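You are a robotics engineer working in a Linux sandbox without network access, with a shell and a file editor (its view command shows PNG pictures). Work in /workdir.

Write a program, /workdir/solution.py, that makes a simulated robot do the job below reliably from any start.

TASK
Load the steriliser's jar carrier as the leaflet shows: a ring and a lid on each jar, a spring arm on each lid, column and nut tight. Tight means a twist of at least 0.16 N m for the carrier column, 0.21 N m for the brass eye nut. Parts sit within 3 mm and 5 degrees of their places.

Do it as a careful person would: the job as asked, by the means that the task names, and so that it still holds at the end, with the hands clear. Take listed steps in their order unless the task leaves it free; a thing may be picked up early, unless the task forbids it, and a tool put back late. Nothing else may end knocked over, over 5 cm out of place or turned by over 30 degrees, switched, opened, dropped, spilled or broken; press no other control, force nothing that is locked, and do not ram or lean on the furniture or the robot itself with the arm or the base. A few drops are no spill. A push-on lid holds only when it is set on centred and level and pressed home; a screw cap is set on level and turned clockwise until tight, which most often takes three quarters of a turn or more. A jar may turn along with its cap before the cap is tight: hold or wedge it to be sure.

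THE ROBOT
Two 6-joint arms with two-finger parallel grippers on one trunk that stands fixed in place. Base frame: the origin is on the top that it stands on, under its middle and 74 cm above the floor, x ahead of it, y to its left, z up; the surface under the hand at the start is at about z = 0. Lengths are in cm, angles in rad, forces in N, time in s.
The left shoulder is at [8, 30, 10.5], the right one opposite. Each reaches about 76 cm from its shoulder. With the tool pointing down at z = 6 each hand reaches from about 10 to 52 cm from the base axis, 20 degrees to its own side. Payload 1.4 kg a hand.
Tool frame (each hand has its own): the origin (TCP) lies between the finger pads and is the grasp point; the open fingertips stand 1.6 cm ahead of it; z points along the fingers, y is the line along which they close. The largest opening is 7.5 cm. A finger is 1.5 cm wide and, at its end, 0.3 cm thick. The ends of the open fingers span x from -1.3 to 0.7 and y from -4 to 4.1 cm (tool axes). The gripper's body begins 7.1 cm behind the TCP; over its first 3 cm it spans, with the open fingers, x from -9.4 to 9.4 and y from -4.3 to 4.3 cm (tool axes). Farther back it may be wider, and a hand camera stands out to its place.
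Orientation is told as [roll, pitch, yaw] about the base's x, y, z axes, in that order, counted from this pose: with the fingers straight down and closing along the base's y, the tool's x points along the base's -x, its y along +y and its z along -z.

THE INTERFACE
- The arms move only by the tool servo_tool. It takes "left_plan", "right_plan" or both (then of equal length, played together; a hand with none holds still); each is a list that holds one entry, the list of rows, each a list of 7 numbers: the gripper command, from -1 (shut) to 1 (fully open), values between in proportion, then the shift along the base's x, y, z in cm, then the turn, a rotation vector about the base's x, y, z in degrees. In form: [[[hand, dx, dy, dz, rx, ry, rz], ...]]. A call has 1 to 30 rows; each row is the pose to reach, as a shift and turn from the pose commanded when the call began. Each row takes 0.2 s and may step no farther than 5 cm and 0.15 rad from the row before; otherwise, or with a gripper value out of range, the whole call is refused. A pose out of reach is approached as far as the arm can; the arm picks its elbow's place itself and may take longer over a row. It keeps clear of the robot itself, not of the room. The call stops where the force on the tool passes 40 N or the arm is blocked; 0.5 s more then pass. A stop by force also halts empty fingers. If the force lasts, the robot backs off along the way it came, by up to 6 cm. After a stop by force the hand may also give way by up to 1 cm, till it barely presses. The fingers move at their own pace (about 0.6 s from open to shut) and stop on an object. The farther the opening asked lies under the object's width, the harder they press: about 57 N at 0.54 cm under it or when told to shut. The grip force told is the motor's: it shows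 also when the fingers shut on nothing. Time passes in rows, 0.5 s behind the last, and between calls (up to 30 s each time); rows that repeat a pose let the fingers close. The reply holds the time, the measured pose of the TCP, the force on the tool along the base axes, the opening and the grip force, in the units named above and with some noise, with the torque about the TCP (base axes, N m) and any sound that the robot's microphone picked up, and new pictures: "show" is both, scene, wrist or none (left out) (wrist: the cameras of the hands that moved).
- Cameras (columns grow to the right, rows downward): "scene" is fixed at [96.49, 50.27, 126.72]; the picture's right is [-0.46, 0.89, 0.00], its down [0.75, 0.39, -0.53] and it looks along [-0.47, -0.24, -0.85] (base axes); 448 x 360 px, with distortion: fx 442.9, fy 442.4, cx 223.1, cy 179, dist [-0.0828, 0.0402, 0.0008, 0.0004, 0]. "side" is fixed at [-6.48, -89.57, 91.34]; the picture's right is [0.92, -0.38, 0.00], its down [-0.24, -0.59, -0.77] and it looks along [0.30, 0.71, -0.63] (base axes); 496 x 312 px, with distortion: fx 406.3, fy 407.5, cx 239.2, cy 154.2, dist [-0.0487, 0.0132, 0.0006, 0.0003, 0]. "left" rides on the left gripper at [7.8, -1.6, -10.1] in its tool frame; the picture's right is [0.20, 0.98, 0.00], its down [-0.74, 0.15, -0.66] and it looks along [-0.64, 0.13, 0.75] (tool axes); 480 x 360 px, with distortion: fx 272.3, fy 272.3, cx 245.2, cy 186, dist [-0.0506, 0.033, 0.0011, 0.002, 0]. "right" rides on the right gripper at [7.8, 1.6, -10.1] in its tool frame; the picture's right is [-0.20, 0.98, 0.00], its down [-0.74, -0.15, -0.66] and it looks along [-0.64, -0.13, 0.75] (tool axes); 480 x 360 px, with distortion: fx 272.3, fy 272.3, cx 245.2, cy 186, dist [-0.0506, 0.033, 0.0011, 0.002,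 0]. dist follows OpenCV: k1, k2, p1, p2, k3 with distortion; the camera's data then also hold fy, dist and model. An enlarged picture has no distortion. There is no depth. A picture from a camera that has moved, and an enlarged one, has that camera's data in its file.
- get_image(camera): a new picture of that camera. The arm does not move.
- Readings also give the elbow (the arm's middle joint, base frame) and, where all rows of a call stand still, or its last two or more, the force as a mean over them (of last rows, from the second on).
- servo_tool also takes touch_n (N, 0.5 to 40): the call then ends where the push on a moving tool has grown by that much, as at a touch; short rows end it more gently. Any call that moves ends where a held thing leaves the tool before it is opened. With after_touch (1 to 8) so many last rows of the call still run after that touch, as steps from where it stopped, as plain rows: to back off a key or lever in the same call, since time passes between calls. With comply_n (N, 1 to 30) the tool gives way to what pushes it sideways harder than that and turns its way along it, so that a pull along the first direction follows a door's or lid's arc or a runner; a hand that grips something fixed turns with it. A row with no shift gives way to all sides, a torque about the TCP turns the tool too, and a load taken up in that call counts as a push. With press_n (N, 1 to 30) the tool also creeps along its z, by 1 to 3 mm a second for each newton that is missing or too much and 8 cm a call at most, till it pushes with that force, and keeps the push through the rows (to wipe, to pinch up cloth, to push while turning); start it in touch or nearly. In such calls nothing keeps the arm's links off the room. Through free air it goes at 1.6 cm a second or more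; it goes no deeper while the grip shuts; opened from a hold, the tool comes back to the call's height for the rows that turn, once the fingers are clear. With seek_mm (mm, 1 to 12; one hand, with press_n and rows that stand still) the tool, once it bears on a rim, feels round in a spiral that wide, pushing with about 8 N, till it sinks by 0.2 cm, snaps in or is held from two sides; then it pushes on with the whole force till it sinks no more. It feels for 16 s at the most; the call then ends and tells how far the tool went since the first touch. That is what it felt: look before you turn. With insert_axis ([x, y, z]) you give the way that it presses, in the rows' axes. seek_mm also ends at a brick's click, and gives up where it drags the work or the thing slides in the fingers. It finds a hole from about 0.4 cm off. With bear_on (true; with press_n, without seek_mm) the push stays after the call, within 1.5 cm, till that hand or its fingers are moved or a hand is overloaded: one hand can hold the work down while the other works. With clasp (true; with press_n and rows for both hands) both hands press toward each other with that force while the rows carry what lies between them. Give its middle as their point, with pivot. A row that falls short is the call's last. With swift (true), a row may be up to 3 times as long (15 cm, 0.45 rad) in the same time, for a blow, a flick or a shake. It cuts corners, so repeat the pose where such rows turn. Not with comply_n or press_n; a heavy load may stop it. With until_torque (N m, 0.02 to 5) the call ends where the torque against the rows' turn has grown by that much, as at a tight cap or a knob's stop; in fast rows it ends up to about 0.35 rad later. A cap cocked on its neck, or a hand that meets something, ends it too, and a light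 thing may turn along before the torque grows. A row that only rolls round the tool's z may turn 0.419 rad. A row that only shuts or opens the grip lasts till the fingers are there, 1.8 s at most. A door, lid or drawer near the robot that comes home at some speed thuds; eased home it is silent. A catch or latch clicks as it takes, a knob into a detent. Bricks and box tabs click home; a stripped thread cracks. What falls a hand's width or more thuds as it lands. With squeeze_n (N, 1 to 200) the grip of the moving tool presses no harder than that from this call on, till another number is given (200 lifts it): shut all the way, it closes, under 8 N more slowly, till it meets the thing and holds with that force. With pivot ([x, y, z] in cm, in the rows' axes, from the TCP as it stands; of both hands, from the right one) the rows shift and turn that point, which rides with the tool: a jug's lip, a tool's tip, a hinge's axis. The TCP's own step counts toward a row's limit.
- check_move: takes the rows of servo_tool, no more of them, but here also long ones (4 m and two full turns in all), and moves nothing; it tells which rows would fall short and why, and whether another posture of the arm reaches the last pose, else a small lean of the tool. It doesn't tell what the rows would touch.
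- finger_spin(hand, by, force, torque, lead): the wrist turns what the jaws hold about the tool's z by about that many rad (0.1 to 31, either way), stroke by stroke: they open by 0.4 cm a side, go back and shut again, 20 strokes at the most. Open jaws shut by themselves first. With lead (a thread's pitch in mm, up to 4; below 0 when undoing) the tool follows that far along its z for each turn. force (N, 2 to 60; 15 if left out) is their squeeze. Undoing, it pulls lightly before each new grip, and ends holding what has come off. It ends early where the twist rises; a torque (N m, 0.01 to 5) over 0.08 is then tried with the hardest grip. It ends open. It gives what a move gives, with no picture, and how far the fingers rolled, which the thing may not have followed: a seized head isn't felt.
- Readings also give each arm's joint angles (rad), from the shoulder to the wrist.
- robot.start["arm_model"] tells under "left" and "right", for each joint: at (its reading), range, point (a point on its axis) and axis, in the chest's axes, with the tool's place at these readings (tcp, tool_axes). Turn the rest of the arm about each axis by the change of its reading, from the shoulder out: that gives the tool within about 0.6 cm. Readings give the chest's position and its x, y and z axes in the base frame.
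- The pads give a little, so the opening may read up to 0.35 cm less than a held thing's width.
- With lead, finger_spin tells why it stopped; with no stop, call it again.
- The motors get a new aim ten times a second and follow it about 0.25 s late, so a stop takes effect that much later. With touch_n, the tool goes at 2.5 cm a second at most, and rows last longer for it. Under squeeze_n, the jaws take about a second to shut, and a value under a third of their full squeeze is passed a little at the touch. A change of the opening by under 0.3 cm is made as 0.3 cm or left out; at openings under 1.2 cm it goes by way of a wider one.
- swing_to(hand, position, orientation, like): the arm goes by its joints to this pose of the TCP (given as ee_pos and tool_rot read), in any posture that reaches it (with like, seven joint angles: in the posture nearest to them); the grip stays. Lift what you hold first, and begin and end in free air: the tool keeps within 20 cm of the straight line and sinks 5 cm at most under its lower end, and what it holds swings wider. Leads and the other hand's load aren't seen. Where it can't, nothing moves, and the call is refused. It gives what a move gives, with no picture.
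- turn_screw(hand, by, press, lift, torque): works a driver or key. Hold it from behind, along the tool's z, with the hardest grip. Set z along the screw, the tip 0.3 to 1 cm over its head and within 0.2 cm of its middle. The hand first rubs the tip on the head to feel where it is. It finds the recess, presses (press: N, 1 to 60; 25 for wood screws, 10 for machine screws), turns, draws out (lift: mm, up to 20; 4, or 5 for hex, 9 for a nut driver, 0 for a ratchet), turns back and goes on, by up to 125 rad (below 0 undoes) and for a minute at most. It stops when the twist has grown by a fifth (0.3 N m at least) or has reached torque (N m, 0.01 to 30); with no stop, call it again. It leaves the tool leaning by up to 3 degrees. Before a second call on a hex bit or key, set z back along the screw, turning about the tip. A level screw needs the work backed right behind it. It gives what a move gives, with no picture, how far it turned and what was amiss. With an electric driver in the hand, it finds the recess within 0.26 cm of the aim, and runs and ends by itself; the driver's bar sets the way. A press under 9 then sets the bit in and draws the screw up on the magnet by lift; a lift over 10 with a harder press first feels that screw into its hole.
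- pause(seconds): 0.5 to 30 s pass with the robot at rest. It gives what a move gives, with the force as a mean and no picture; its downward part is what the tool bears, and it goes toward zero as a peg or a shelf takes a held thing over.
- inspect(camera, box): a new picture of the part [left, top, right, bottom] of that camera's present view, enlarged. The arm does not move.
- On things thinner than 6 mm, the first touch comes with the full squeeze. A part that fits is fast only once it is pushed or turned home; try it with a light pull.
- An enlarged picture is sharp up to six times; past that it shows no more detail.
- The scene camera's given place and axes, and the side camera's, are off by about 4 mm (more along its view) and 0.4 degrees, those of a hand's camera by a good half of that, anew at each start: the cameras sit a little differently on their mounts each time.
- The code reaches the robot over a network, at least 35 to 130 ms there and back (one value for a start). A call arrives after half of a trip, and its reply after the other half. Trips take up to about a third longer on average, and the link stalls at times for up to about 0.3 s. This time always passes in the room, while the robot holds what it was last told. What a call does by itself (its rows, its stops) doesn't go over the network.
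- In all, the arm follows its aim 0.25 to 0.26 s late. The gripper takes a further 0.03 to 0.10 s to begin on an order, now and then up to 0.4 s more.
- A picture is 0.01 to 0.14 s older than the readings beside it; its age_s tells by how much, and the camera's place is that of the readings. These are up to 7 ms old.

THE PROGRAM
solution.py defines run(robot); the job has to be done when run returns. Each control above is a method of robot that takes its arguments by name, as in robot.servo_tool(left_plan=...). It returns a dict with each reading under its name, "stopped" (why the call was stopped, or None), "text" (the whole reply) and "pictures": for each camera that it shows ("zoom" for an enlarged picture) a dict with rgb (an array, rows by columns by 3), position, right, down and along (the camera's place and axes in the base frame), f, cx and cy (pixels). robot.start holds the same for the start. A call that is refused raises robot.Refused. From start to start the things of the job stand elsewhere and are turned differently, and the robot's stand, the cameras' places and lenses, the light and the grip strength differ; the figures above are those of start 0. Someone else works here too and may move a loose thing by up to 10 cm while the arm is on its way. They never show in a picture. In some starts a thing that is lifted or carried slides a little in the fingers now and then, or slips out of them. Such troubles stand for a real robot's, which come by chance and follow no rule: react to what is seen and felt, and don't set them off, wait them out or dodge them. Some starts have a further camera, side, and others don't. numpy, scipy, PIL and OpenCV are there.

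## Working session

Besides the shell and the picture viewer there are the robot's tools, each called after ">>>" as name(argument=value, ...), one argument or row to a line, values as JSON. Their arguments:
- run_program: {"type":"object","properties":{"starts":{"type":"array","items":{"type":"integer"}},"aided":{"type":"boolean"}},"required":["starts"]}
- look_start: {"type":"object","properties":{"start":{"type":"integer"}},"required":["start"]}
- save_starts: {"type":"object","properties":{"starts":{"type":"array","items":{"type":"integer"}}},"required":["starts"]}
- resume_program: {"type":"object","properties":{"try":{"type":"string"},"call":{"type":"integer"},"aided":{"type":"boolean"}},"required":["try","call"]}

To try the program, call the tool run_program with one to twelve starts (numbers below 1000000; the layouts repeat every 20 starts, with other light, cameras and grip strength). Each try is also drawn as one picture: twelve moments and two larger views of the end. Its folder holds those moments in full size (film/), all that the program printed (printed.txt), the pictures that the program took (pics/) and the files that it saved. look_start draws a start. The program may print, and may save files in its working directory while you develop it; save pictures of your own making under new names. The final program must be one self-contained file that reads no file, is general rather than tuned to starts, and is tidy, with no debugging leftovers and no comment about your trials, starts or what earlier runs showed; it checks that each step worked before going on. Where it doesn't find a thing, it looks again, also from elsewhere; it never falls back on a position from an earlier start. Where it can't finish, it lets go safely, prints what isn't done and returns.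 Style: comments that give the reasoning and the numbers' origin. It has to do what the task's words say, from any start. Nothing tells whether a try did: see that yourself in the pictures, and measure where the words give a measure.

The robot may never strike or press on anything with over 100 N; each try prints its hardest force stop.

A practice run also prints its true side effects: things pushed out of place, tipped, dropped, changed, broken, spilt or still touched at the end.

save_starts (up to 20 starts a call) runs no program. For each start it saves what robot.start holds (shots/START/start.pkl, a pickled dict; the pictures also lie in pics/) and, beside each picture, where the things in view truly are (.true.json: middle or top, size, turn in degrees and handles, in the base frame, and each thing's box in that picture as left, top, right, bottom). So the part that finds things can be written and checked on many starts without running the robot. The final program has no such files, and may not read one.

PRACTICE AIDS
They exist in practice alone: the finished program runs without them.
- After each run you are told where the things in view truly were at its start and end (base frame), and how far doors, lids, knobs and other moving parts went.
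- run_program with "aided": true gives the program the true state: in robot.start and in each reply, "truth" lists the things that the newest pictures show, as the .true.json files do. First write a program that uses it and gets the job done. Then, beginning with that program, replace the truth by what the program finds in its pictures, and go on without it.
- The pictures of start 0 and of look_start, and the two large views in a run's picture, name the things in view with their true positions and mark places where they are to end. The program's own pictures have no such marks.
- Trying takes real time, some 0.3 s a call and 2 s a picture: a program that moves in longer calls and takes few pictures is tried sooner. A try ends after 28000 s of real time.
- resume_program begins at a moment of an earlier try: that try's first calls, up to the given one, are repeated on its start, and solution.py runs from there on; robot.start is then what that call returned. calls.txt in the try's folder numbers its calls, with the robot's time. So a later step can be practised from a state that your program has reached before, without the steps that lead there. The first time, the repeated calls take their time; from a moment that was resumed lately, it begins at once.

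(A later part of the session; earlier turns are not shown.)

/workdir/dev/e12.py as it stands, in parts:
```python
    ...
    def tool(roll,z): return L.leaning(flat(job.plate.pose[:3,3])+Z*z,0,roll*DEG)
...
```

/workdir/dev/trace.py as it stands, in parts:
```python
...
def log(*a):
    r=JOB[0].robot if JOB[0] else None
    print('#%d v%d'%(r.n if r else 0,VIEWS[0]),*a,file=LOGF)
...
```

>>> run_program(
  starts=[66,67,70,82,83,68,72,73,74,75,76,77],
  aided=true,
)

```text
start 66: the program ran to its end; ended at 1416 s after 785 calls; force stops 0; side effects: carrier nut is still touched; picture: runs/040_start66/film.png
truly, at the start (base frame, cm): round carrier base middle [32.6, 12.2, 1.0], turned -92.0 degrees; small cherry jar middle [28.4, 53.8, 4.3], turned -169.0 degrees; rubber jar ring middle [27.4, -7.2, 1.8], turned -89.0 degrees; glass jar lid middle [35.9, -15.2, 1.5], turned -127.0 degrees; small cherry jar middle [21.3, 44.9, 3.9], turned 3.0 degrees; rubber jar ring middle [27.5, -16.7, 1.8], turned -89.0 degrees; glass jar lid middle [36.5, -30.2, 1.5], turned -85.0 degrees; small cherry jar middle [39.7, 48.8, 4.3], turned 14.0 degrees; rubber jar ring middle [27.7, -26.2, 1.8], turned -89.0 degrees; glass jar lid middle [47.5, -9.7, 1.5], turned -92.0 degrees; small cherry jar middle [47.8, 54.5, 4.3], turned -176.0 degrees; rubber jar ring middle [36.4, -7.1, 1.8], turned -89.0 degrees; glass jar lid middle [45.5, -16.4, 1.5], turned -89.0 degrees; four-armed lid spring middle [37.4, 29.3, 1.4], turned 104.0 degrees; carrier column middle [21.2, 31.8, 1.4], turned 126.0 degrees; brass eye nut middle [45.2, -33.2, 1.4], turned -99.0 degrees
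truly, at the end (base frame, cm): round carrier base middle [32.7, 12.2, 1.0], turned -93.0 degrees; small cherry jar middle [37.5, 16.6, 4.3], turned -53.0 degrees; rubber jar ring middle [37.1, 7.5, 6.9], turned 120.0 degrees; glass jar lid middle [37.1, 7.7, 7.7], turned 168.0 degrees; small cherry jar middle [37.1, 7.6, 4.3], turned -124.0 degrees; rubber jar ring middle [27.9, 8.0, 6.9], turned -92.0 degrees; glass jar lid middle [28.3, 16.9, 7.7], turned 75.0 degrees; small cherry jar middle [27.9, 8.0, 4.3], turned 98.0 degrees; rubber jar ring middle [28.3, 16.8, 6.9], turned -48.0 degrees; glass jar lid middle [37.5, 16.6, 7.7], turned -131.0 degrees; small cherry jar middle [28.4, 16.9, 4.3], turned 105.0 degrees; rubber jar ring middle [37.6, 16.6, 6.9], turned 118.0 degrees; glass jar lid middle [27.9, 8.0, 7.7], turned -61.0 degrees; four-armed lid spring middle [32.7, 12.3, 9.1], turned 133.0 degrees; carrier column middle [32.7, 12.2, 6.1], turned -150.0 degrees; brass eye nut middle [15.4, -50.8, 19.1], turned 161.0 degrees
something lies where the eye nut was to be set down
there is no place to set the eye nut down
there is no place to set the eye nut down
there is no place to set the eye nut down
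there is no place to set the eye nut down
Not done: there is no place to set the eye nut down. On the carrier so far: ['column', 'jar', 'jar', 'jar', 'jar', 'ring', 'ring', 'ring', 'ring', 'lid', 'lid', 'lid', 'lid', "column's stud", 'spring']
Not tidied up: there is no place to set the eye nut down

start 67: the program ran to its end; ended at 1909 s after 1016 calls; force stops 0; side effects: none; picture: runs/040_start67/film.png
truly, at the start (base frame, cm): round carrier base middle [25.5, 21.5, 1.0], turned 179.0 degrees; small cherry jar middle [10.1, 67.3, 3.5], turned 81.0 degrees; rubber jar ring middle [26.8, 4.0, 1.8], turned -90.0 degrees; glass jar lid middle [36.8, -3.8, 1.5], turned 79.0 degrees; small cherry jar middle [25.4, 55.9, 4.3], turned 118.0 degrees; rubber jar ring middle [26.8, -5.5, 1.8], turned -90.0 degrees; glass jar lid middle [35.8, -15.0, 1.5], turned -90.0 degrees; small cherry jar middle [36.5, 64.8, 4.3], turned -90.0 degrees; rubber jar ring middle [26.8, -15.0, 1.8], turned -90.0 degrees; glass jar lid middle [44.8, 4.0, 1.5], turned -90.0 degrees; small cherry jar middle [47.4, 57.1, 4.3], turned -162.0 degrees; rubber jar ring middle [35.8, 4.0, 1.8], turned -90.0 degrees; glass jar lid middle [49.8, -8.0, 1.3], turned -55.0 degrees; four-armed lid spring middle [39.2, 42.8, 1.8], turned -3.0 degrees; carrier column middle [21.6, 43.9, 1.9], turned 120.0 degrees; brass eye nut middle [45.6, -20.8, 1.4], turned -150.0 degrees
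truly, at the end (base frame, cm): round carrier base middle [25.6, 21.3, 1.0], turned 179.0 degrees; small cherry jar middle [30.1, 25.7, 4.3], turned 97.0 degrees; rubber jar ring middle [30.1, 16.6, 6.9], turned 62.0 degrees; glass jar lid middle [30.1, 16.6, 7.7], turned 93.0 degrees; small cherry jar middle [30.0, 16.6, 4.3], turned 175.0 degrees; rubber jar ring middle [21.0, 16.8, 6.9], turned 141.0 degrees; glass jar lid middle [21.0, 16.9, 7.7], turned 16.0 degrees; small cherry jar middle [21.0, 16.8, 4.3], turned -177.0 degrees; rubber jar ring middle [21.3, 25.9, 6.9], turned -12.0 degrees; glass jar lid middle [30.0, 25.6, 7.7], turned -1.0 degrees; small cherry jar middle [21.2, 25.9, 4.3], turned 71.0 degrees; rubber jar ring middle [30.1, 25.8, 6.9], turned 114.0 degrees; glass jar lid middle [21.2, 25.9, 7.7], turned 4.0 degrees; four-armed lid spring middle [25.6, 21.2, 9.1], turned 44.0 degrees; carrier column middle [25.6, 21.3, 6.1], turned -135.0 degrees; brass eye nut middle [25.6, 21.3, 12.0], turned 82.0 degrees
The carrier is loaded.

start 70: the program ran to its end; ended at 1422 s after 770 calls; force stops 0; side effects: carrier nut is still touched; picture: runs/040_start70/film.png
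truly, at the start (base frame, cm): round carrier base middle [25.8, 24.6, 1.0], turned -95.0 degrees; small cherry jar middle [19.2, 65.9, 4.3], turned 12.0 degrees; rubber jar ring middle [21.7, 3.8, 1.8], turned -94.0 degrees; glass jar lid middle [30.0, -6.3, 1.5], turned -94.0 degrees; small cherry jar middle [21.8, 56.5, 4.3], turned -90.0 degrees; rubber jar ring middle [21.0, -5.7, 1.8], turned -94.0 degrees; glass jar lid middle [29.0, -19.2, 1.5], turned 147.0 degrees; small cherry jar middle [27.5, 64.6, 4.3], turned 130.0 degrees; rubber jar ring middle [20.4, -15.2, 1.8], turned -94.0 degrees; glass jar lid middle [39.6, 2.5, 1.5], turned -94.0 degrees; small cherry jar middle [39.8, 65.5, 4.3], turned -90.0 degrees; rubber jar ring middle [30.7, 3.1, 1.8], turned -94.0 degrees; glass jar lid middle [40.8, -10.6, 1.5], turned 0.0 degrees; four-armed lid spring middle [35.3, 40.6, 1.5], turned 52.0 degrees; carrier column middle [8.2, 47.5, 1.4], turned 177.0 degrees; brass eye nut middle [41.8, -18.0, 2.2], turned 99.0 degrees
truly, at the end (base frame, cm): round carrier base middle [26.5, 24.7, 1.0], turned -100.0 degrees; small cherry jar middle [31.7, 28.3, 4.3], turned -88.0 degrees; rubber jar ring middle [30.3, 19.5, 6.9], turned -34.0 degrees; glass jar lid middle [30.1, 19.6, 7.7], turned -63.0 degrees; small cherry jar middle [30.2, 19.5, 4.3], turned -55.0 degrees; rubber jar ring middle [21.2, 20.9, 6.9], turned -32.0 degrees; glass jar lid middle [22.7, 29.9, 7.7], turned 164.0 degrees; small cherry jar middle [21.2, 21.0, 4.3], turned 61.0 degrees; rubber jar ring middle [22.8, 29.8, 6.9], turned -16.0 degrees; glass jar lid middle [31.6, 28.3, 7.7], turned -74.0 degrees; small cherry jar middle [22.8, 29.9, 4.3], turned -164.0 degrees; rubber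 jar ring middle [31.7, 28.3, 6.9], turned 83.0 degrees; glass jar lid middle [21.2, 21.0, 7.7], turned 94.0 degrees; four-armed lid spring middle [26.4, 24.7, 9.1], turned -54.0 degrees; carrier column middle [26.5, 24.7, 6.1], turned 66.0 degrees; brass eye nut middle [17.0, -52.4, 19.4], turned 24.0 degrees
the ring is not where it was
the ring is not where it was
there is no place to set the eye nut down
there is no place to set the eye nut down
there is no place to set the eye nut down
there is no place to set the eye nut down
there is no place to set the eye nut down
Not done: there is no place to set the eye nut down. On the carrier so far: ['column', 'jar', 'jar', 'jar', 'jar', 'ring', 'ring', 'ring', 'ring', 'lid', 'lid', 'lid', 'lid', "column's stud", 'spring']
Not tidied up: there is no place to set the eye nut down

start 82: the program ran to its end; ended at 6765 s after 3068 calls; force stops 0; side effects: none; picture: runs/040_start82/film.png
truly, at the start (base frame, cm): round carrier base middle [36.0, 18.6, 1.0], turned -170.0 degrees; small cherry jar middle [27.8, 58.0, 4.3], turned -85.0 degrees; rubber jar ring middle [26.8, -1.0, 1.8], turned -90.0 degrees; glass jar lid middle [35.8, -10.5, 1.5], turned -90.0 degrees; small cherry jar middle [25.9, 42.5, 4.3], turned 98.0 degrees; rubber jar ring middle [26.8, -10.5, 1.8], turned -90.0 degrees; glass jar lid middle [36.8, -26.3, 1.2], turned 70.0 degrees; small cherry jar middle [34.9, 59.7, 4.3], turned -85.0 degrees; rubber jar ring middle [26.8, -20.0, 1.8], turned -90.0 degrees; glass jar lid middle [44.8, -1.0, 1.5], turned -90.0 degrees; small cherry jar middle [50.0, 62.5, 4.0], turned 126.0 degrees; rubber jar ring middle [35.8, -1.0, 1.8], turned -90.0 degrees; glass jar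 lid middle [44.8, -10.5, 1.5], turned -90.0 degrees; four-armed lid spring middle [42.5, 40.3, 1.5], turned 88.0 degrees; carrier column middle [24.4, 38.0, 2.3], turned 86.0 degrees; brass eye nut middle [61.3, -7.9, 1.4], turned -106.0 degrees
truly, at the end (base frame, cm): round carrier base middle [36.0, 18.6, 1.0], turned -170.0 degrees; small cherry jar middle [27.8, 58.0, 4.3], turned -85.0 degrees; rubber jar ring middle [26.8, -1.0, 1.8], turned -90.0 degrees; glass jar lid middle [35.8, -10.5, 1.5], turned -90.0 degrees; small cherry jar middle [25.9, 42.5, 4.3], turned 98.0 degrees; rubber jar ring middle [26.8, -10.5, 1.8], turned -90.0 degrees; glass jar lid middle [36.8, -26.3, 1.2], turned 70.0 degrees; small cherry jar middle [34.9, 59.7, 4.3], turned -85.0 degrees; rubber jar ring middle [26.8, -20.0, 1.8], turned -90.0 degrees; glass jar lid middle [44.8, -1.0, 1.5], turned -90.0 degrees; small cherry jar middle [50.0, 62.5, 4.0], turned 125.0 degrees; rubber jar ring middle [35.8, -1.0, 1.8], turned -90.0 degrees; glass jar lid middle [44.8, -10.5, 1.5], turned -90.0 degrees; four-armed lid spring middle [42.5, 40.3, 1.5], turned 88.0 degrees; carrier column middle [9.7, 54.2, 5.3], turned 166.0 degrees; brass eye nut middle [61.3, -7.9, 1.4], turned -106.0 degrees
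the column is not where it was
the column is not where it was
the column is not where it was
the column is not where it was
the column is not where it was
the column is not where it was
no hand can get a column to its place
no hand can get a column to its place
the column is not where it was
no hand can get a column to its place
the column is not where it was
the column is not where it was
no hand can get a column to its place
no hand can get a column to its place
Not done: no hand can get a column to its place. On the carrier so far: []

start 83: the program ran to its end; ended at 1943 s after 1042 calls; force stops 0; side effects: none; picture: runs/040_start83/film.png
truly, at the start (base frame, cm): round carrier base middle [27.8, 20.0, 1.0], turned -90.0 degrees; small cherry jar middle [3.2, 52.7, 3.5], turned -161.0 degrees; rubber jar ring middle [21.6, -1.5, 1.8], turned -92.0 degrees; glass jar lid middle [34.1, -9.8, 1.5], turned 112.0 degrees; small cherry jar middle [13.7, 52.4, 3.5], turned -3.0 degrees; rubber jar ring middle [21.3, -11.0, 1.8], turned -92.0 degrees; glass jar lid middle [34.3, -23.4, 1.5], turned 46.0 degrees; small cherry jar middle [30.8, 60.5, 4.3], turned -90.0 degrees; rubber jar ring middle [21.1, -20.5, 1.8], turned -92.0 degrees; glass jar lid middle [41.3, 3.4, 1.3], turned 79.0 degrees; small cherry jar middle [42.0, 60.9, 4.3], turned -76.0 degrees; rubber jar ring middle [30.6, -1.7, 1.8], turned -92.0 degrees; glass jar lid middle [42.6, -12.1, 1.5], turned 23.0 degrees; four-armed lid spring middle [35.3, 34.6, 1.5], turned 159.0 degrees; carrier column middle [14.0, 41.3, 1.4], turned 154.0 degrees; brass eye nut middle [27.4, -7.5, 2.2], turned -172.0 degrees
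truly, at the end (base frame, cm): round carrier base middle [27.9, 20.0, 1.0], turned -90.0 degrees; small cherry jar middle [32.4, 15.5, 4.3], turned 96.0 degrees; rubber jar ring middle [32.4, 15.5, 6.9], turned 44.0 degrees; glass jar lid middle [32.3, 24.5, 7.7], turned 173.0 degrees; small cherry jar middle [32.3, 24.5, 4.3], turned 39.0 degrees; rubber jar ring middle [23.3, 15.6, 6.9], turned 146.0 degrees; glass jar lid middle [23.4, 24.5, 7.7], turned 32.0 degrees; small cherry jar middle [23.3, 15.6, 4.3], turned 121.0 degrees; rubber jar ring middle [23.4, 24.5, 6.9], turned -107.0 degrees; glass jar lid middle [32.3, 15.5, 7.7], turned 106.0 degrees; small cherry jar middle [23.4, 24.5, 4.3], turned -156.0 degrees; rubber jar ring middle [32.4, 24.5, 6.9], turned -47.0 degrees; glass jar lid middle [23.2, 15.5, 7.7], turned 85.0 degrees; four-armed lid spring middle [27.8, 20.1, 9.1], turned 135.0 degrees; carrier column middle [27.9, 20.0, 6.1], turned -73.0 degrees; brass eye nut middle [27.9, 20.0, 12.0], turned -81.0 degrees
the eye nut is not where it was
The carrier is loaded.

start 68: the program ran to its end; ended at 1646 s after 882 calls; force stops 0; side effects: none; picture: runs/040_start68/film.png
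truly, at the start (base frame, cm): round carrier base middle [29.8, 23.0, 1.0], turned 8.0 degrees; small cherry jar middle [14.9, 69.0, 3.5], turned 68.0 degrees; rubber jar ring middle [26.8, 4.0, 1.8], turned -90.0 degrees; glass jar lid middle [35.3, -3.5, 1.5], turned 11.0 degrees; small cherry jar middle [23.8, 42.3, 4.3], turned -116.0 degrees; rubber jar ring middle [26.8, -5.5, 1.8], turned -90.0 degrees; glass jar lid middle [40.8, -18.7, 1.5], turned -172.0 degrees; small cherry jar middle [35.8, 65.5, 4.3], turned -90.0 degrees; rubber jar ring middle [26.8, -15.0, 1.8], turned -90.0 degrees; glass jar lid middle [47.4, 6.3, 1.5], turned -2.0 degrees; small cherry jar middle [47.3, 67.9, 4.3], turned 167.0 degrees; rubber jar ring middle [35.8, 4.0, 1.8], turned -90.0 degrees; glass jar lid middle [44.8, -5.5, 1.5], turned -90.0 degrees; four-armed lid spring middle [40.8, 46.1, 1.5], turned 70.0 degrees; carrier column middle [18.5, 53.8, 1.4], turned -135.0 degrees; brass eye nut middle [42.6, -11.9, 2.2], turned 155.0 degrees
truly, at the end (base frame, cm): round carrier base middle [30.0, 22.8, 1.0], turned 8.0 degrees; small cherry jar middle [33.9, 28.0, 4.3], turned -93.0 degrees; rubber jar ring middle [35.1, 19.0, 6.9], turned -47.0 degrees; glass jar lid middle [35.0, 19.0, 7.7], turned 49.0 degrees; small cherry jar middle [35.1, 19.0, 4.3], turned -64.0 degrees; rubber jar ring middle [26.2, 17.5, 6.9], turned 46.0 degrees; glass jar lid middle [24.9, 26.8, 7.7], turned -138.0 degrees; small cherry jar middle [26.2, 17.6, 4.3], turned 150.0 degrees; rubber jar ring middle [24.9, 26.7, 6.9], turned 119.0 degrees; glass jar lid middle [33.9, 27.9, 7.7], turned -178.0 degrees; small cherry jar middle [24.9, 26.7, 4.3], turned 82.0 degrees; rubber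 jar ring middle [33.9, 28.0, 6.9], turned -1.0 degrees; glass jar lid middle [26.1, 17.7, 7.7], turned -100.0 degrees; four-armed lid spring middle [30.1, 22.8, 9.1], turned 144.0 degrees; carrier column middle [30.0, 22.8, 6.1], turned 162.0 degrees; brass eye nut middle [10.7, 27.4, 1.4], turned 19.0 degrees
the column is not where it was
the eye nut is not where it was
the eye nut is not where it was
no hand can get a eye nut to its place
no hand can get a eye nut to its place
no hand can get a eye nut to its place
no hand can get a eye nut to its place
no hand can get a eye nut to its place
Not done: no hand can get a eye nut to its place. On the carrier so far: ['column', 'jar', 'jar', 'jar', 'jar', 'ring', 'ring', 'ring', 'ring', 'lid', 'lid', 'lid', 'lid', "column's stud", 'spring']

start 72: the program ran to its end; ended at 1839 s after 1003 calls; force stops 0; side effects: none; picture: runs/040_start72/film.png
truly, at the start (base frame, cm): round carrier base middle [33.2, 11.3, 1.0], turned -87.0 degrees; small cherry jar middle [27.8, 56.1, 4.3], turned -91.0 degrees; rubber jar ring middle [26.8, -6.0, 1.8], turned -90.0 degrees; glass jar lid middle [35.8, -15.5, 1.5], turned -90.0 degrees; small cherry jar middle [18.1, 42.3, 3.5], turned -173.0 degrees; rubber jar ring middle [26.8, -15.5, 1.8], turned -90.0 degrees; glass jar lid middle [35.3, -28.2, 1.5], turned -139.0 degrees; small cherry jar middle [36.8, 56.0, 4.3], turned -91.0 degrees; rubber jar ring middle [26.8, -25.0, 1.8], turned -90.0 degrees; glass jar lid middle [45.8, -3.9, 1.5], turned 79.0 degrees; small cherry jar middle [47.1, 61.4, 4.1], turned -99.0 degrees; rubber jar ring middle [35.8, -6.0, 1.8], turned -90.0 degrees; glass jar lid middle [46.8, -18.5, 1.5], turned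 127.0 degrees; four-armed lid spring middle [39.1, 35.6, 1.5], turned -50.0 degrees; carrier column middle [23.2, 32.5, 2.1], turned 74.0 degrees; brass eye nut middle [47.3, -30.2, 2.2], turned -46.0 degrees
truly, at the end (base frame, cm): round carrier base middle [34.0, 10.7, 1.0], turned -86.0 degrees; small cherry jar middle [38.1, 15.5, 4.3], turned 25.0 degrees; rubber jar ring middle [38.8, 6.3, 6.9], turned 76.0 degrees; glass jar lid middle [38.1, 15.5, 7.7], turned -6.0 degrees; small cherry jar middle [38.8, 6.4, 4.3], turned 146.0 degrees; rubber jar ring middle [29.8, 5.8, 6.9], turned 25.0 degrees; glass jar lid middle [29.0, 15.0, 7.7], turned -166.0 degrees; small cherry jar middle [29.8, 5.8, 4.3], turned 129.0 degrees; rubber jar ring middle [29.1, 14.9, 6.9], turned -72.0 degrees; glass jar lid middle [38.7, 6.4, 7.7], turned 53.0 degrees; small cherry jar middle [29.1, 14.9, 4.3], turned 164.0 degrees; rubber jar ring middle [38.1, 15.5, 6.9], turned 58.0 degrees; glass jar lid middle [29.7, 5.8, 7.7], turned 179.0 degrees; four-armed lid spring middle [34.0, 10.7, 9.1], turned -131.0 degrees; carrier column middle [34.0, 10.7, 6.1], turned 122.0 degrees; brass eye nut middle [34.0, 10.7, 12.0], turned -37.0 degrees
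The carrier is loaded.

start 73: the program ran to its end; ended at 1428 s after 769 calls; force stops 0; side effects: carrier lid is still touched; picture: runs/040_start73/film.png
truly, at the start (base frame, cm): round carrier base middle [32.5, 19.8, 1.0], turned -101.0 degrees; small cherry jar middle [7.5, 46.2, 3.5], turned -117.0 degrees; rubber jar ring middle [27.6, -1.7, 1.8], turned -92.0 degrees; glass jar lid middle [36.9, -18.1, 1.5], turned 6.0 degrees; small cherry jar middle [27.5, 38.1, 4.3], turned -97.0 degrees; rubber jar ring middle [27.3, -11.2, 1.8], turned -92.0 degrees; glass jar lid middle [48.6, -10.0, 1.5], turned -25.0 degrees; small cherry jar middle [35.3, 51.2, 4.3], turned 7.0 degrees; rubber jar ring middle [26.9, -20.7, 1.8], turned -92.0 degrees; glass jar lid middle [44.7, -0.2, 1.5], turned -93.0 degrees; small cherry jar middle [35.9, 60.4, 4.3], turned -81.0 degrees; rubber jar ring middle [36.6, -2.0, 1.8], turned -92.0 degrees; glass jar lid middle [50.7, -21.0, 1.2], turned 1.0 degrees; four-armed lid spring middle [39.7, 36.3, 1.5], turned 3.0 degrees; carrier column middle [18.7, 40.1, 1.4], turned -135.0 degrees; brass eye nut middle [34.7, -26.2, 2.2], turned -53.0 degrees
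truly, at the end (base frame, cm): round carrier base middle [32.5, 19.7, 1.0], turned -101.0 degrees; small cherry jar middle [36.0, 14.4, 4.3], turned 106.0 degrees; rubber jar ring middle [36.0, 14.4, 7.0], turned 118.0 degrees; glass jar lid middle [37.6, 23.3, 7.8], turned 103.0 degrees; small cherry jar middle [37.7, 23.3, 4.3], turned 131.0 degrees; rubber jar ring middle [27.2, 16.1, 7.0], turned 121.0 degrees; glass jar lid middle [27.0, 16.1, 7.8], turned 40.0 degrees; small cherry jar middle [27.1, 16.1, 4.3], turned -59.0 degrees; rubber jar ring middle [28.9, 25.0, 7.0], turned -46.0 degrees; glass jar lid middle [35.9, 14.4, 7.8], turned -131.0 degrees; small cherry jar middle [28.9, 25.0, 4.3], turned -3.0 degrees; rubber jar ring middle [37.7, 23.3, 7.0], turned 161.0 degrees; glass jar lid middle [17.1, -51.7, 18.7], turned -61.0 degrees; four-armed lid spring middle [39.7, 36.3, 1.5], turned 3.0 degrees; carrier column middle [32.5, 19.7, 6.1], turned 169.0 degrees; brass eye nut middle [34.7, -26.2, 2.2], turned -53.0 degrees
the column is not where it was
the ring is not where it was
the ring is not where it was
there is no place to set the lid down
there is no place to set the lid down
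there is no place to set the lid down
there is no place to set the lid down
there is no place to set the lid down
Not done: there is no place to set the lid down. On the carrier so far: ['column', 'jar', 'jar', 'jar', 'jar', 'ring', 'ring', 'ring', 'ring', 'lid', 'lid', 'lid']
Not tidied up: there is no place to set the lid down

start 74: the program ran to its end; ended at 2011 s after 1090 calls; force stops 0; side effects: none; picture: runs/040_start74/film.png
truly, at the start (base frame, cm): round carrier base middle [22.8, 30.0, 1.0], turned -90.0 degrees; small cherry jar middle [14.0, 71.0, 4.3], turned 129.0 degrees; rubber jar ring middle [17.1, 10.3, 1.8], turned -95.0 degrees; glass jar lid middle [25.2, 0.1, 1.5], turned -95.0 degrees; small cherry jar middle [12.4, 57.6, 4.3], turned 17.0 degrees; rubber jar ring middle [16.3, 0.9, 1.8], turned -95.0 degrees; glass jar lid middle [26.6, -11.2, 1.5], turned -129.0 degrees; small cherry jar middle [25.8, 70.5, 4.3], turned -90.0 degrees; rubber jar ring middle [15.4, -8.6, 1.8], turned -95.0 degrees; glass jar lid middle [34.3, 14.6, 1.3], turned -73.0 degrees; small cherry jar middle [34.8, 70.5, 4.3], turned -90.0 degrees; rubber jar ring middle [26.1, 9.5, 1.8], turned -95.0 degrees; glass jar lid middle [38.9, -12.3, 1.2], turned -146.0 degrees; four-armed lid spring middle [31.8, 45.4, 1.4], turned 3.0 degrees; carrier column middle [7.1, 47.6, 1.3], turned 163.0 degrees; brass eye nut middle [23.0, 14.8, 1.4], turned -5.0 degrees
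truly, at the end (base frame, cm): round carrier base middle [23.0, 30.4, 1.0], turned -94.0 degrees; small cherry jar middle [27.2, 25.5, 4.3], turned -41.0 degrees; rubber jar ring middle [27.9, 34.6, 6.9], turned 15.0 degrees; glass jar lid middle [27.1, 25.6, 7.7], turned -39.0 degrees; small cherry jar middle [27.8, 34.5, 4.3], turned 28.0 degrees; rubber jar ring middle [18.7, 35.1, 6.9], turned -23.0 degrees; glass jar lid middle [18.9, 35.1, 7.7], turned 0.0 degrees; small cherry jar middle [18.8, 35.2, 4.3], turned -36.0 degrees; rubber jar ring middle [18.3, 26.2, 6.9], turned 159.0 degrees; glass jar lid middle [27.8, 34.5, 7.7], turned 34.0 degrees; small cherry jar middle [18.2, 26.2, 4.3], turned -94.0 degrees; rubber jar ring middle [27.2, 25.5, 6.9], turned 68.0 degrees; glass jar lid middle [18.2, 26.1, 7.7], turned 102.0 degrees; four-armed lid spring middle [23.0, 30.3, 9.1], turned 41.0 degrees; carrier column middle [23.0, 30.4, 6.1], turned 134.0 degrees; brass eye nut middle [23.0, 30.4, 12.0], turned 45.0 degrees
The carrier is loaded.

start 75: the program ran to its end; ended at 2513 s after 1370 calls; force stops 0; side effects: none; picture: runs/040_start75/film.png
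truly, at the start (base frame, cm): round carrier base middle [21.3, 12.6, 1.0], turned -92.0 degrees; small cherry jar middle [4.9, 44.1, 3.5], turned 153.0 degrees; rubber jar ring middle [26.6, -4.9, 1.8], turned -89.0 degrees; glass jar lid middle [35.3, -12.2, 1.5], turned 14.0 degrees; small cherry jar middle [17.1, 42.4, 3.5], turned -63.0 degrees; rubber jar ring middle [26.9, -14.4, 1.8], turned -89.0 degrees; glass jar lid middle [38.9, -27.6, 1.5], turned 155.0 degrees; small cherry jar middle [30.6, 57.0, 4.3], turned 173.0 degrees; rubber jar ring middle [27.1, -23.9, 1.8], turned -89.0 degrees; glass jar lid middle [44.3, 0.5, 1.5], turned -124.0 degrees; small cherry jar middle [48.0, 52.6, 4.3], turned 11.0 degrees; rubber jar ring middle [35.6, -4.7, 1.8], turned -89.0 degrees; glass jar lid middle [44.9, -13.9, 1.5], turned -89.0 degrees; four-armed lid spring middle [40.8, 34.1, 1.5], turned -25.0 degrees; carrier column middle [19.2, 34.0, 1.4], turned -126.0 degrees; brass eye nut middle [47.5, -22.1, 2.2], turned 54.0 degrees
truly, at the end (base frame, cm): round carrier base middle [21.6, 12.6, 1.0], turned -93.0 degrees; small cherry jar middle [17.3, 17.3, 4.3], turned -45.0 degrees; rubber jar ring middle [25.8, 7.8, 6.9], turned 107.0 degrees; glass jar lid middle [16.8, 8.2, 7.7], turned 86.0 degrees; small cherry jar middle [25.8, 7.9, 4.3], turned -168.0 degrees; rubber jar ring middle [26.4, 16.9, 6.9], turned 146.0 degrees; glass jar lid middle [17.2, 17.3, 7.7], turned 77.0 degrees; small cherry jar middle [16.9, 8.3, 4.3], turned 124.0 degrees; rubber jar ring middle [17.3, 17.3, 6.9], turned 19.0 degrees; glass jar lid middle [25.9, 7.8, 7.7], turned -128.0 degrees; small cherry jar middle [26.4, 16.9, 4.3], turned -5.0 degrees; rubber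 jar ring middle [16.9, 8.2, 6.9], turned 60.0 degrees; glass jar lid middle [26.4, 16.9, 7.7], turned -122.0 degrees; four-armed lid spring middle [21.5, 12.6, 9.1], turned -48.0 degrees; carrier column middle [21.6, 12.6, 6.1], turned 99.0 degrees; brass eye nut middle [21.6, 12.7, 12.0], turned -50.0 degrees
no hand can get a jar to its place
the ring is not where it was
the carrier base is not where it was
something lies where the eye nut was to be set down
something lies where the eye nut was to be set down
The carrier is loaded.

start 76: the program ran to its end; ended at 2101 s after 1178 calls; force stops 0; side effects: carrier nut is still touched; picture: runs/040_start76/film.png
truly, at the start (base frame, cm): round carrier base middle [31.1, 23.6, 1.0], turned -100.0 degrees; small cherry jar middle [20.2, 63.5, 3.9], turned 22.0 degrees; rubber jar ring middle [26.9, 5.3, 1.8], turned -91.0 degrees; glass jar lid middle [35.7, -4.4, 1.5], turned -91.0 degrees; small cherry jar middle [21.7, 42.8, 4.1], turned -20.0 degrees; rubber jar ring middle [26.7, -4.2, 1.8], turned -91.0 degrees; glass jar lid middle [39.5, -12.3, 1.5], turned 174.0 degrees; small cherry jar middle [32.4, 67.0, 4.3], turned 90.0 degrees; rubber jar ring middle [26.6, -13.7, 1.8], turned -91.0 degrees; glass jar lid middle [44.9, 4.9, 1.5], turned -91.0 degrees; small cherry jar middle [48.5, 66.8, 4.3], turned -51.0 degrees; rubber jar ring middle [35.9, 5.1, 1.8], turned -91.0 degrees; glass jar lid middle [48.6, -7.2, 1.5], turned 134.0 degrees; four-armed lid spring middle [38.0, 52.1, 1.5], turned 93.0 degrees; carrier column middle [15.9, 52.9, 1.4], turned -40.0 degrees; brass eye nut middle [54.9, -17.9, 1.1], turned -130.0 degrees
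truly, at the end (base frame, cm): round carrier base middle [31.0, 23.7, 1.0], turned -100.0 degrees; small cherry jar middle [36.1, 27.4, 4.3], turned 52.0 degrees; rubber jar ring middle [34.7, 18.5, 6.9], turned -76.0 degrees; glass jar lid middle [34.7, 18.5, 7.7], turned -39.0 degrees; small cherry jar middle [34.7, 18.5, 4.3], turned 125.0 degrees; rubber jar ring middle [25.8, 20.0, 6.9], turned 108.0 degrees; glass jar lid middle [25.7, 20.1, 7.7], turned -118.0 degrees; small cherry jar middle [25.7, 20.1, 4.3], turned 2.0 degrees; rubber jar ring middle [27.3, 29.0, 6.9], turned 108.0 degrees; glass jar lid middle [36.0, 27.4, 7.7], turned -102.0 degrees; small cherry jar middle [27.2, 29.0, 4.3], turned 164.0 degrees; rubber jar ring middle [36.2, 27.4, 6.9], turned -43.0 degrees; glass jar lid middle [27.1, 29.0, 7.7], turned 107.0 degrees; four-armed lid spring middle [30.9, 23.7, 9.1], turned 35.0 degrees; carrier column middle [31.0, 23.7, 6.1], turned -24.0 degrees; brass eye nut middle [17.4, 52.3, 19.9], turned 171.0 degrees
the spring is not where it was
something lies where the eye nut was to be set down
something lies where the eye nut was to be set down
something lies where the eye nut was to be set down
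something lies where the eye nut was to be set down
something lies where the eye nut was to be set down
Not done: something lies where the eye nut was to be set down. On the carrier so far: ['column', 'jar', 'jar', 'jar', 'jar', 'ring', 'ring', 'ring', 'ring', 'lid', 'lid', 'lid', 'lid', "column's stud", 'spring']
Not tidied up: something lies where the eye nut was to be set down

start 77: the program ran to its end; ended at 1968 s after 1046 calls; force stops 0; side effects: none; picture: runs/040_start77/film.png
truly, at the start (base frame, cm): round carrier base middle [34.7, 24.9, 1.0], turned -17.0 degrees; small cherry jar middle [16.4, 69.6, 3.5], turned -63.0 degrees; rubber jar ring middle [26.5, 2.6, 1.8], turned -93.0 degrees; glass jar lid middle [34.9, -7.4, 1.5], turned -93.0 degrees; small cherry jar middle [20.3, 45.8, 3.9], turned 55.0 degrees; rubber jar ring middle [25.9, -6.9, 1.8], turned -93.0 degrees; glass jar lid middle [34.6, -19.7, 1.5], turned -139.0 degrees; small cherry jar middle [35.8, 65.5, 4.3], turned -90.0 degrees; rubber jar ring middle [25.4, -16.3, 1.8], turned -93.0 degrees; glass jar lid middle [46.5, 3.5, 1.5], turned -3.0 degrees; small cherry jar middle [46.3, 69.4, 4.3], turned 111.0 degrees; rubber jar ring middle [35.5, 2.1, 1.8], turned -93.0 degrees; glass jar lid middle [41.6, -7.6, 1.5], turned -3.0 degrees; four-armed lid spring middle [40.3, 50.0, 2.5], turned -45.0 degrees; carrier column middle [9.1, 48.2, 1.4], turned 129.0 degrees; brass eye nut middle [33.1, 11.9, 1.4], turned 94.0 degrees
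truly, at the end (base frame, cm): round carrier base middle [34.9, 24.9, 1.0], turned -17.0 degrees; small cherry jar middle [37.9, 19.3, 4.3], turned -149.0 degrees; rubber jar ring middle [40.6, 28.0, 6.9], turned -160.0 degrees; glass jar lid middle [40.5, 28.0, 7.7], turned -51.0 degrees; small cherry jar middle [40.6, 28.0, 4.3], turned 161.0 degrees; rubber jar ring middle [31.9, 30.7, 6.9], turned 161.0 degrees; glass jar lid middle [29.1, 21.9, 7.7], turned -156.0 degrees; small cherry jar middle [31.9, 30.6, 4.3], turned 68.0 degrees; rubber jar ring middle [29.2, 21.8, 6.9], turned -39.0 degrees; glass jar lid middle [37.8, 19.3, 7.7], turned -65.0 degrees; small cherry jar middle [29.2, 21.9, 4.3], turned 38.0 degrees; rubber jar ring middle [37.9, 19.3, 6.9], turned 177.0 degrees; glass jar lid middle [31.8, 30.6, 7.7], turned -8.0 degrees; four-armed lid spring middle [34.9, 24.9, 9.1], turned -153.0 degrees; carrier column middle [34.9, 24.9, 6.1], turned 0.0 degrees; brass eye nut middle [34.9, 24.9, 12.0], turned 117.0 degrees
the jar is not where it was
the carrier base is not where it was
the carrier base is not where it was
The carrier is loaded.
```

```bash
cd /workdir; cat > dev/lg.sh <<'EOF'
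# lg.sh run from-pattern n [edge]
f=$(ls -d /workdir/runs/$1*|tail -1)/log.txt
if [ -n "$4" ]; then cat $f; else grep -v "      edge" $f; fi | sed -n "/$2/,\$p" | head -${3:-40} | sed 's/left hand out of reach, approached as far as the arm can//; s/[a-z]* joints allow a turn about the tool.s z of: [^]]*]//; s/  */ /g; s/\[ /[/g; s/ \]/]/g; s/true tilt/tt/; s/\([^0-9]\)0\.\([0-9]\)/\1.\2/g' | cut -c1-170
EOF
for s in 66 70 76; do echo == $s; bash dev/lg.sh 040_start$s "FILL 15" 26 e; done; echo == 73;  bash dev/lg.sh 040_start73 "FILL 13" 16 e
```

```text
== 66
#761 v197 FILL 15 eye nut t=1356.2
#761 v197 take right eye nut [45.74 -33.33 1.28] lean 50 tool z [.7 .06 -.72]
#765 v198 see eye nut True .29 moved [-.05 -.08 .08] 1.8deg tilt 91.9 err [.2 -.17 -.04] tt 90
#767 v198 edge [-.3 -1.2 -.8] z 3.50 [.2 -.4 .3]
#768 v199 see eye nut True .33 moved [-.01 -.02 .02] .3deg tilt 92.2 err [.19 -.19 -.02] tt 90
#770 v199 edge [1. -1. 2.3] z 2.37 [-.1 .1 .9]
#771 v199 edge [.3 -.6 1.6] z 2.21 [-2.3 -.3 .4]
#772 v199 shut w 2.7 gf 31.5 miss [.04 -.05 .17] F [-2.3 -.3 .4] [-1.4 1.3 .1] dt 2.0
#774 v200 see eye nut held True .34 moved [0. .05 -.04] 1.7deg tilt 91.1 err [.31 -.1 .02] tt 90
#774 v200 took True w 2.7 [.19 .09 .11]
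#774 v200 set down eye nut
#777 v201 see eye nut held True .32 moved [-0. -.1 .71] 2.2deg tilt 10.6 err [-.29 -.24 .53] tt 12
#779 v201 edge [.3 -.8 2.3] z 2.07 [1. -1.6 -.2]
#781 v201 !! set_down Failed something lies where the eye nut was to be set down
#781 v201 set down eye nut
#781 v201 !! set_down Failed there is no place to set the eye nut down
#781 v201 set down eye nut
#781 v201 !! set_down Failed there is no place to set the eye nut down
#781 v201 set down eye nut
#781 v201 !! set_down Failed there is no place to set the eye nut down
#781 v201 set down eye nut
#781 v201 !! set_down Failed there is no place to set the eye nut down
#781 v201 set down eye nut
#781 v201 !! set_down Failed there is no place to set the eye nut down
#781 v201 set down eye nut
#781 v201 !! set_down Failed there is no place to set the eye nut down
== 70
#753 v198 FILL 15 eye nut t=1385.4
#753 v198 take right eye nut [41.9 -18.41 2.55] lean 105 tool z [.18 .04 -.98]
#757 v199 see eye nut True .41 moved [.12 .09 -.14] 6.0deg tilt 91.4 err [-.27 -.49 .21] tt 90
#759 v200 see eye nut True .44 moved [-.02 .04 -.09] 2.9deg tilt 91.4 err [-.3 -.45 .12] tt 90
#761 v200 edge [.8 1.4 -.7] z 2.96 [-1.1 -.2 .3]
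#762 v200 edge [1.3 -.5 -.9] z 2.94 [-1.5 -.2 .6]
#763 v200 edge [1.2 .2 -.8] z 2.95 [-1.7 -.8 1.7]
#764 v200 edge [.4 .1 -1.5] z 2.87 [-1.9 .3 .6]
#765 v200 shut w 2.72 gf 26.0 miss [.05 .01 -.15] F [-1.9 .3 .6] [-1.1 -.4 .9] dt 2.0
#767 v201 see eye nut held True .36 moved [-.03 .02 -.02] .1deg tilt 92.5 err [-.3 -.37 .29] tt 91
#767 v201 took True w 2.72 [.04 .03 -.13]
#767 v201 set down eye nut
#767 v201 !! set_down Failed there is no place to set the eye nut down
#767 v201 set down eye nut
#767 v201 !! set_down Failed there is no place to set the eye nut down
#767 v201 set down eye nut
#767 v201 !! set_down Failed there is no place to set the eye nut down
#767 v201 set down eye nut
#767 v201 !! set_down Failed there is no place to set the eye nut down
#767 v201 set down eye nut
#767 v201 !! set_down Failed there is no place to set the eye nut down
#767 v201 set down eye nut
#767 v201 !! set_down Failed there is no place to set the eye nut down
#767 v201 set down eye nut
#767 v201 !! set_down Failed there is no place to set the eye nut down
== 76
#812 v223 FILL 15 eye nut t=1541.2
#812 v223 take right eye nut [53.63 -17.95 1.2] lean 135 tool z [.26 -.17 -.95]
#816 v224 see eye nut True .25 moved [.14 -.21 -.04] 1.3deg tilt 116.4 err [.03 -.3 .06] tt 113
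#818 v224 edge [1.2 -1.2 .2] z 4.45 [-8.1 -2.7 -1.2]
#819 v225 see eye nut True .19 moved [-.02 .07 -.09] .5deg tilt 116.1 err [.01 -.23 -.03] tt 113
#821 v225 edge [-.5 -.3 -3.2] z 2.11 [-7.9 -2. -1.6]
#822 v225 edge [-.3 -.3 -2.9] z 2.14 [-3. -1.7 .5]
#823 v225 edge [-.3 -.1 -2.8] z 2.15 [.3 .6 1.1]
#824 v225 edge [-.2 -.1 -2.9] z 2.14 [-.1 -.1 .4]
#825 v225 shut w 2.67 gf 29.7 miss [-.02 0. -.31] F [-.1 -.1 .4] [-6.5 -2.1 -.7] dt 2.1
#827 v226 see eye nut held False .04 moved [0. 0. 0.] .0deg tilt 116.3 err [-.01 -.26 -.07] tt 113
#827 v226 took True w 2.67 [-.12 0. -.28]
#827 v226 set down eye nut
#830 v227 see eye nut held False .10 moved [0. 0. 0.] .0deg tilt 91.3 err [-.16 -.07 -.03] tt 87
#832 v227 edge [1.8 .9 1.9] z 2.36 [-.9 -1.2 -1.]
#837 v228 see eye nut True .17 moved [.13 .09 -.21] 1.7deg tilt 88.6 err [-.01 -.12 -.18] tt 90
#837 v228 take left eye nut [17.23 -1.86 1.22] lean 45 tool z [-.06 -.69 -.72]
#843 v229 see eye nut True .30 moved [-.08 .2 .25] .9deg tilt 87.9 err [-.09 .09 .07] tt 90
#845 v229 edge [-.2 .5 -2.4] z 3.39 [-.7 -.4 -1.1]
#846 v230 see eye nut True .33 moved [-.08 -.55 -.02] 11.9deg tilt 86.7 err [-.18 -.47 .04] tt 90
#848 v230 edge [.3 1. -.6] z 2.07 [.4 0. -.9]
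#849 v230 shut w 2.67 gf 30.3 miss [.04 .1 -.06] F [.4 0. -.9] [-.4 .1 .3] dt 2.0
#851 v231 see eye nut held True .29 moved [-.02 -.08 -.02] 7.1deg tilt 79.7 err [-.08 -.44 .16] tt 90
#851 v231 took True w 2.67 [.03 0. .26]
#851 v231 set down eye nut
#854 v232 see eye nut held True .31 moved [-.06 .08 .01] .4deg tilt 12.0 err [.13 .09 -.24] tt 23
== 73
#751 v206 FILL 13 lid t=1389.9
#751 v206 take right lid [49.95 -21.13 1.17] lean 20 tool z [.14 .01 -.99]
#756 v207 see lid True .38 moved [.06 -.02 .12] .6deg tilt 11.4 err [.09 -.33 .09] tt 12
#758 v208 see lid True .39 moved [-.06 .19 -.01] .2deg tilt 11.3 err [.04 -.14 .08] tt 12
#760 v208 edge [-.6 -.9 -3.8] z 2.15 [-3.7 -.8 -.7]
#761 v208 edge [-.3 -1.1 -3.6] z 2.17 [-4.1 -.1 -1.7]
#762 v208 edge [-.2 -.4 -3.5] z 2.18 [-1. 0. .1]
#763 v208 edge [0. -.1 -3.2] z 2.21 [-1.5 -.9 -1.]
#764 v208 shut w 5.34 gf 12.6 miss [0. .02 -.32] F [-1.5 -.9 -1.] [-2.6 -.8 0.] dt 3.0
#766 v209 see lid held True .39 moved [.05 .06 .04] .5deg tilt 11.2 err [.09 -.22 .09] tt 13
#766 v209 took True w 5.34 [-.13 .06 -.35]
#766 v209 set down lid
#766 v209 !! set_down Failed there is no place to set the lid down
#766 v209 set down lid
#766 v209 !! set_down Failed there is no place to set the lid down
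#766 v209 set down lid
```

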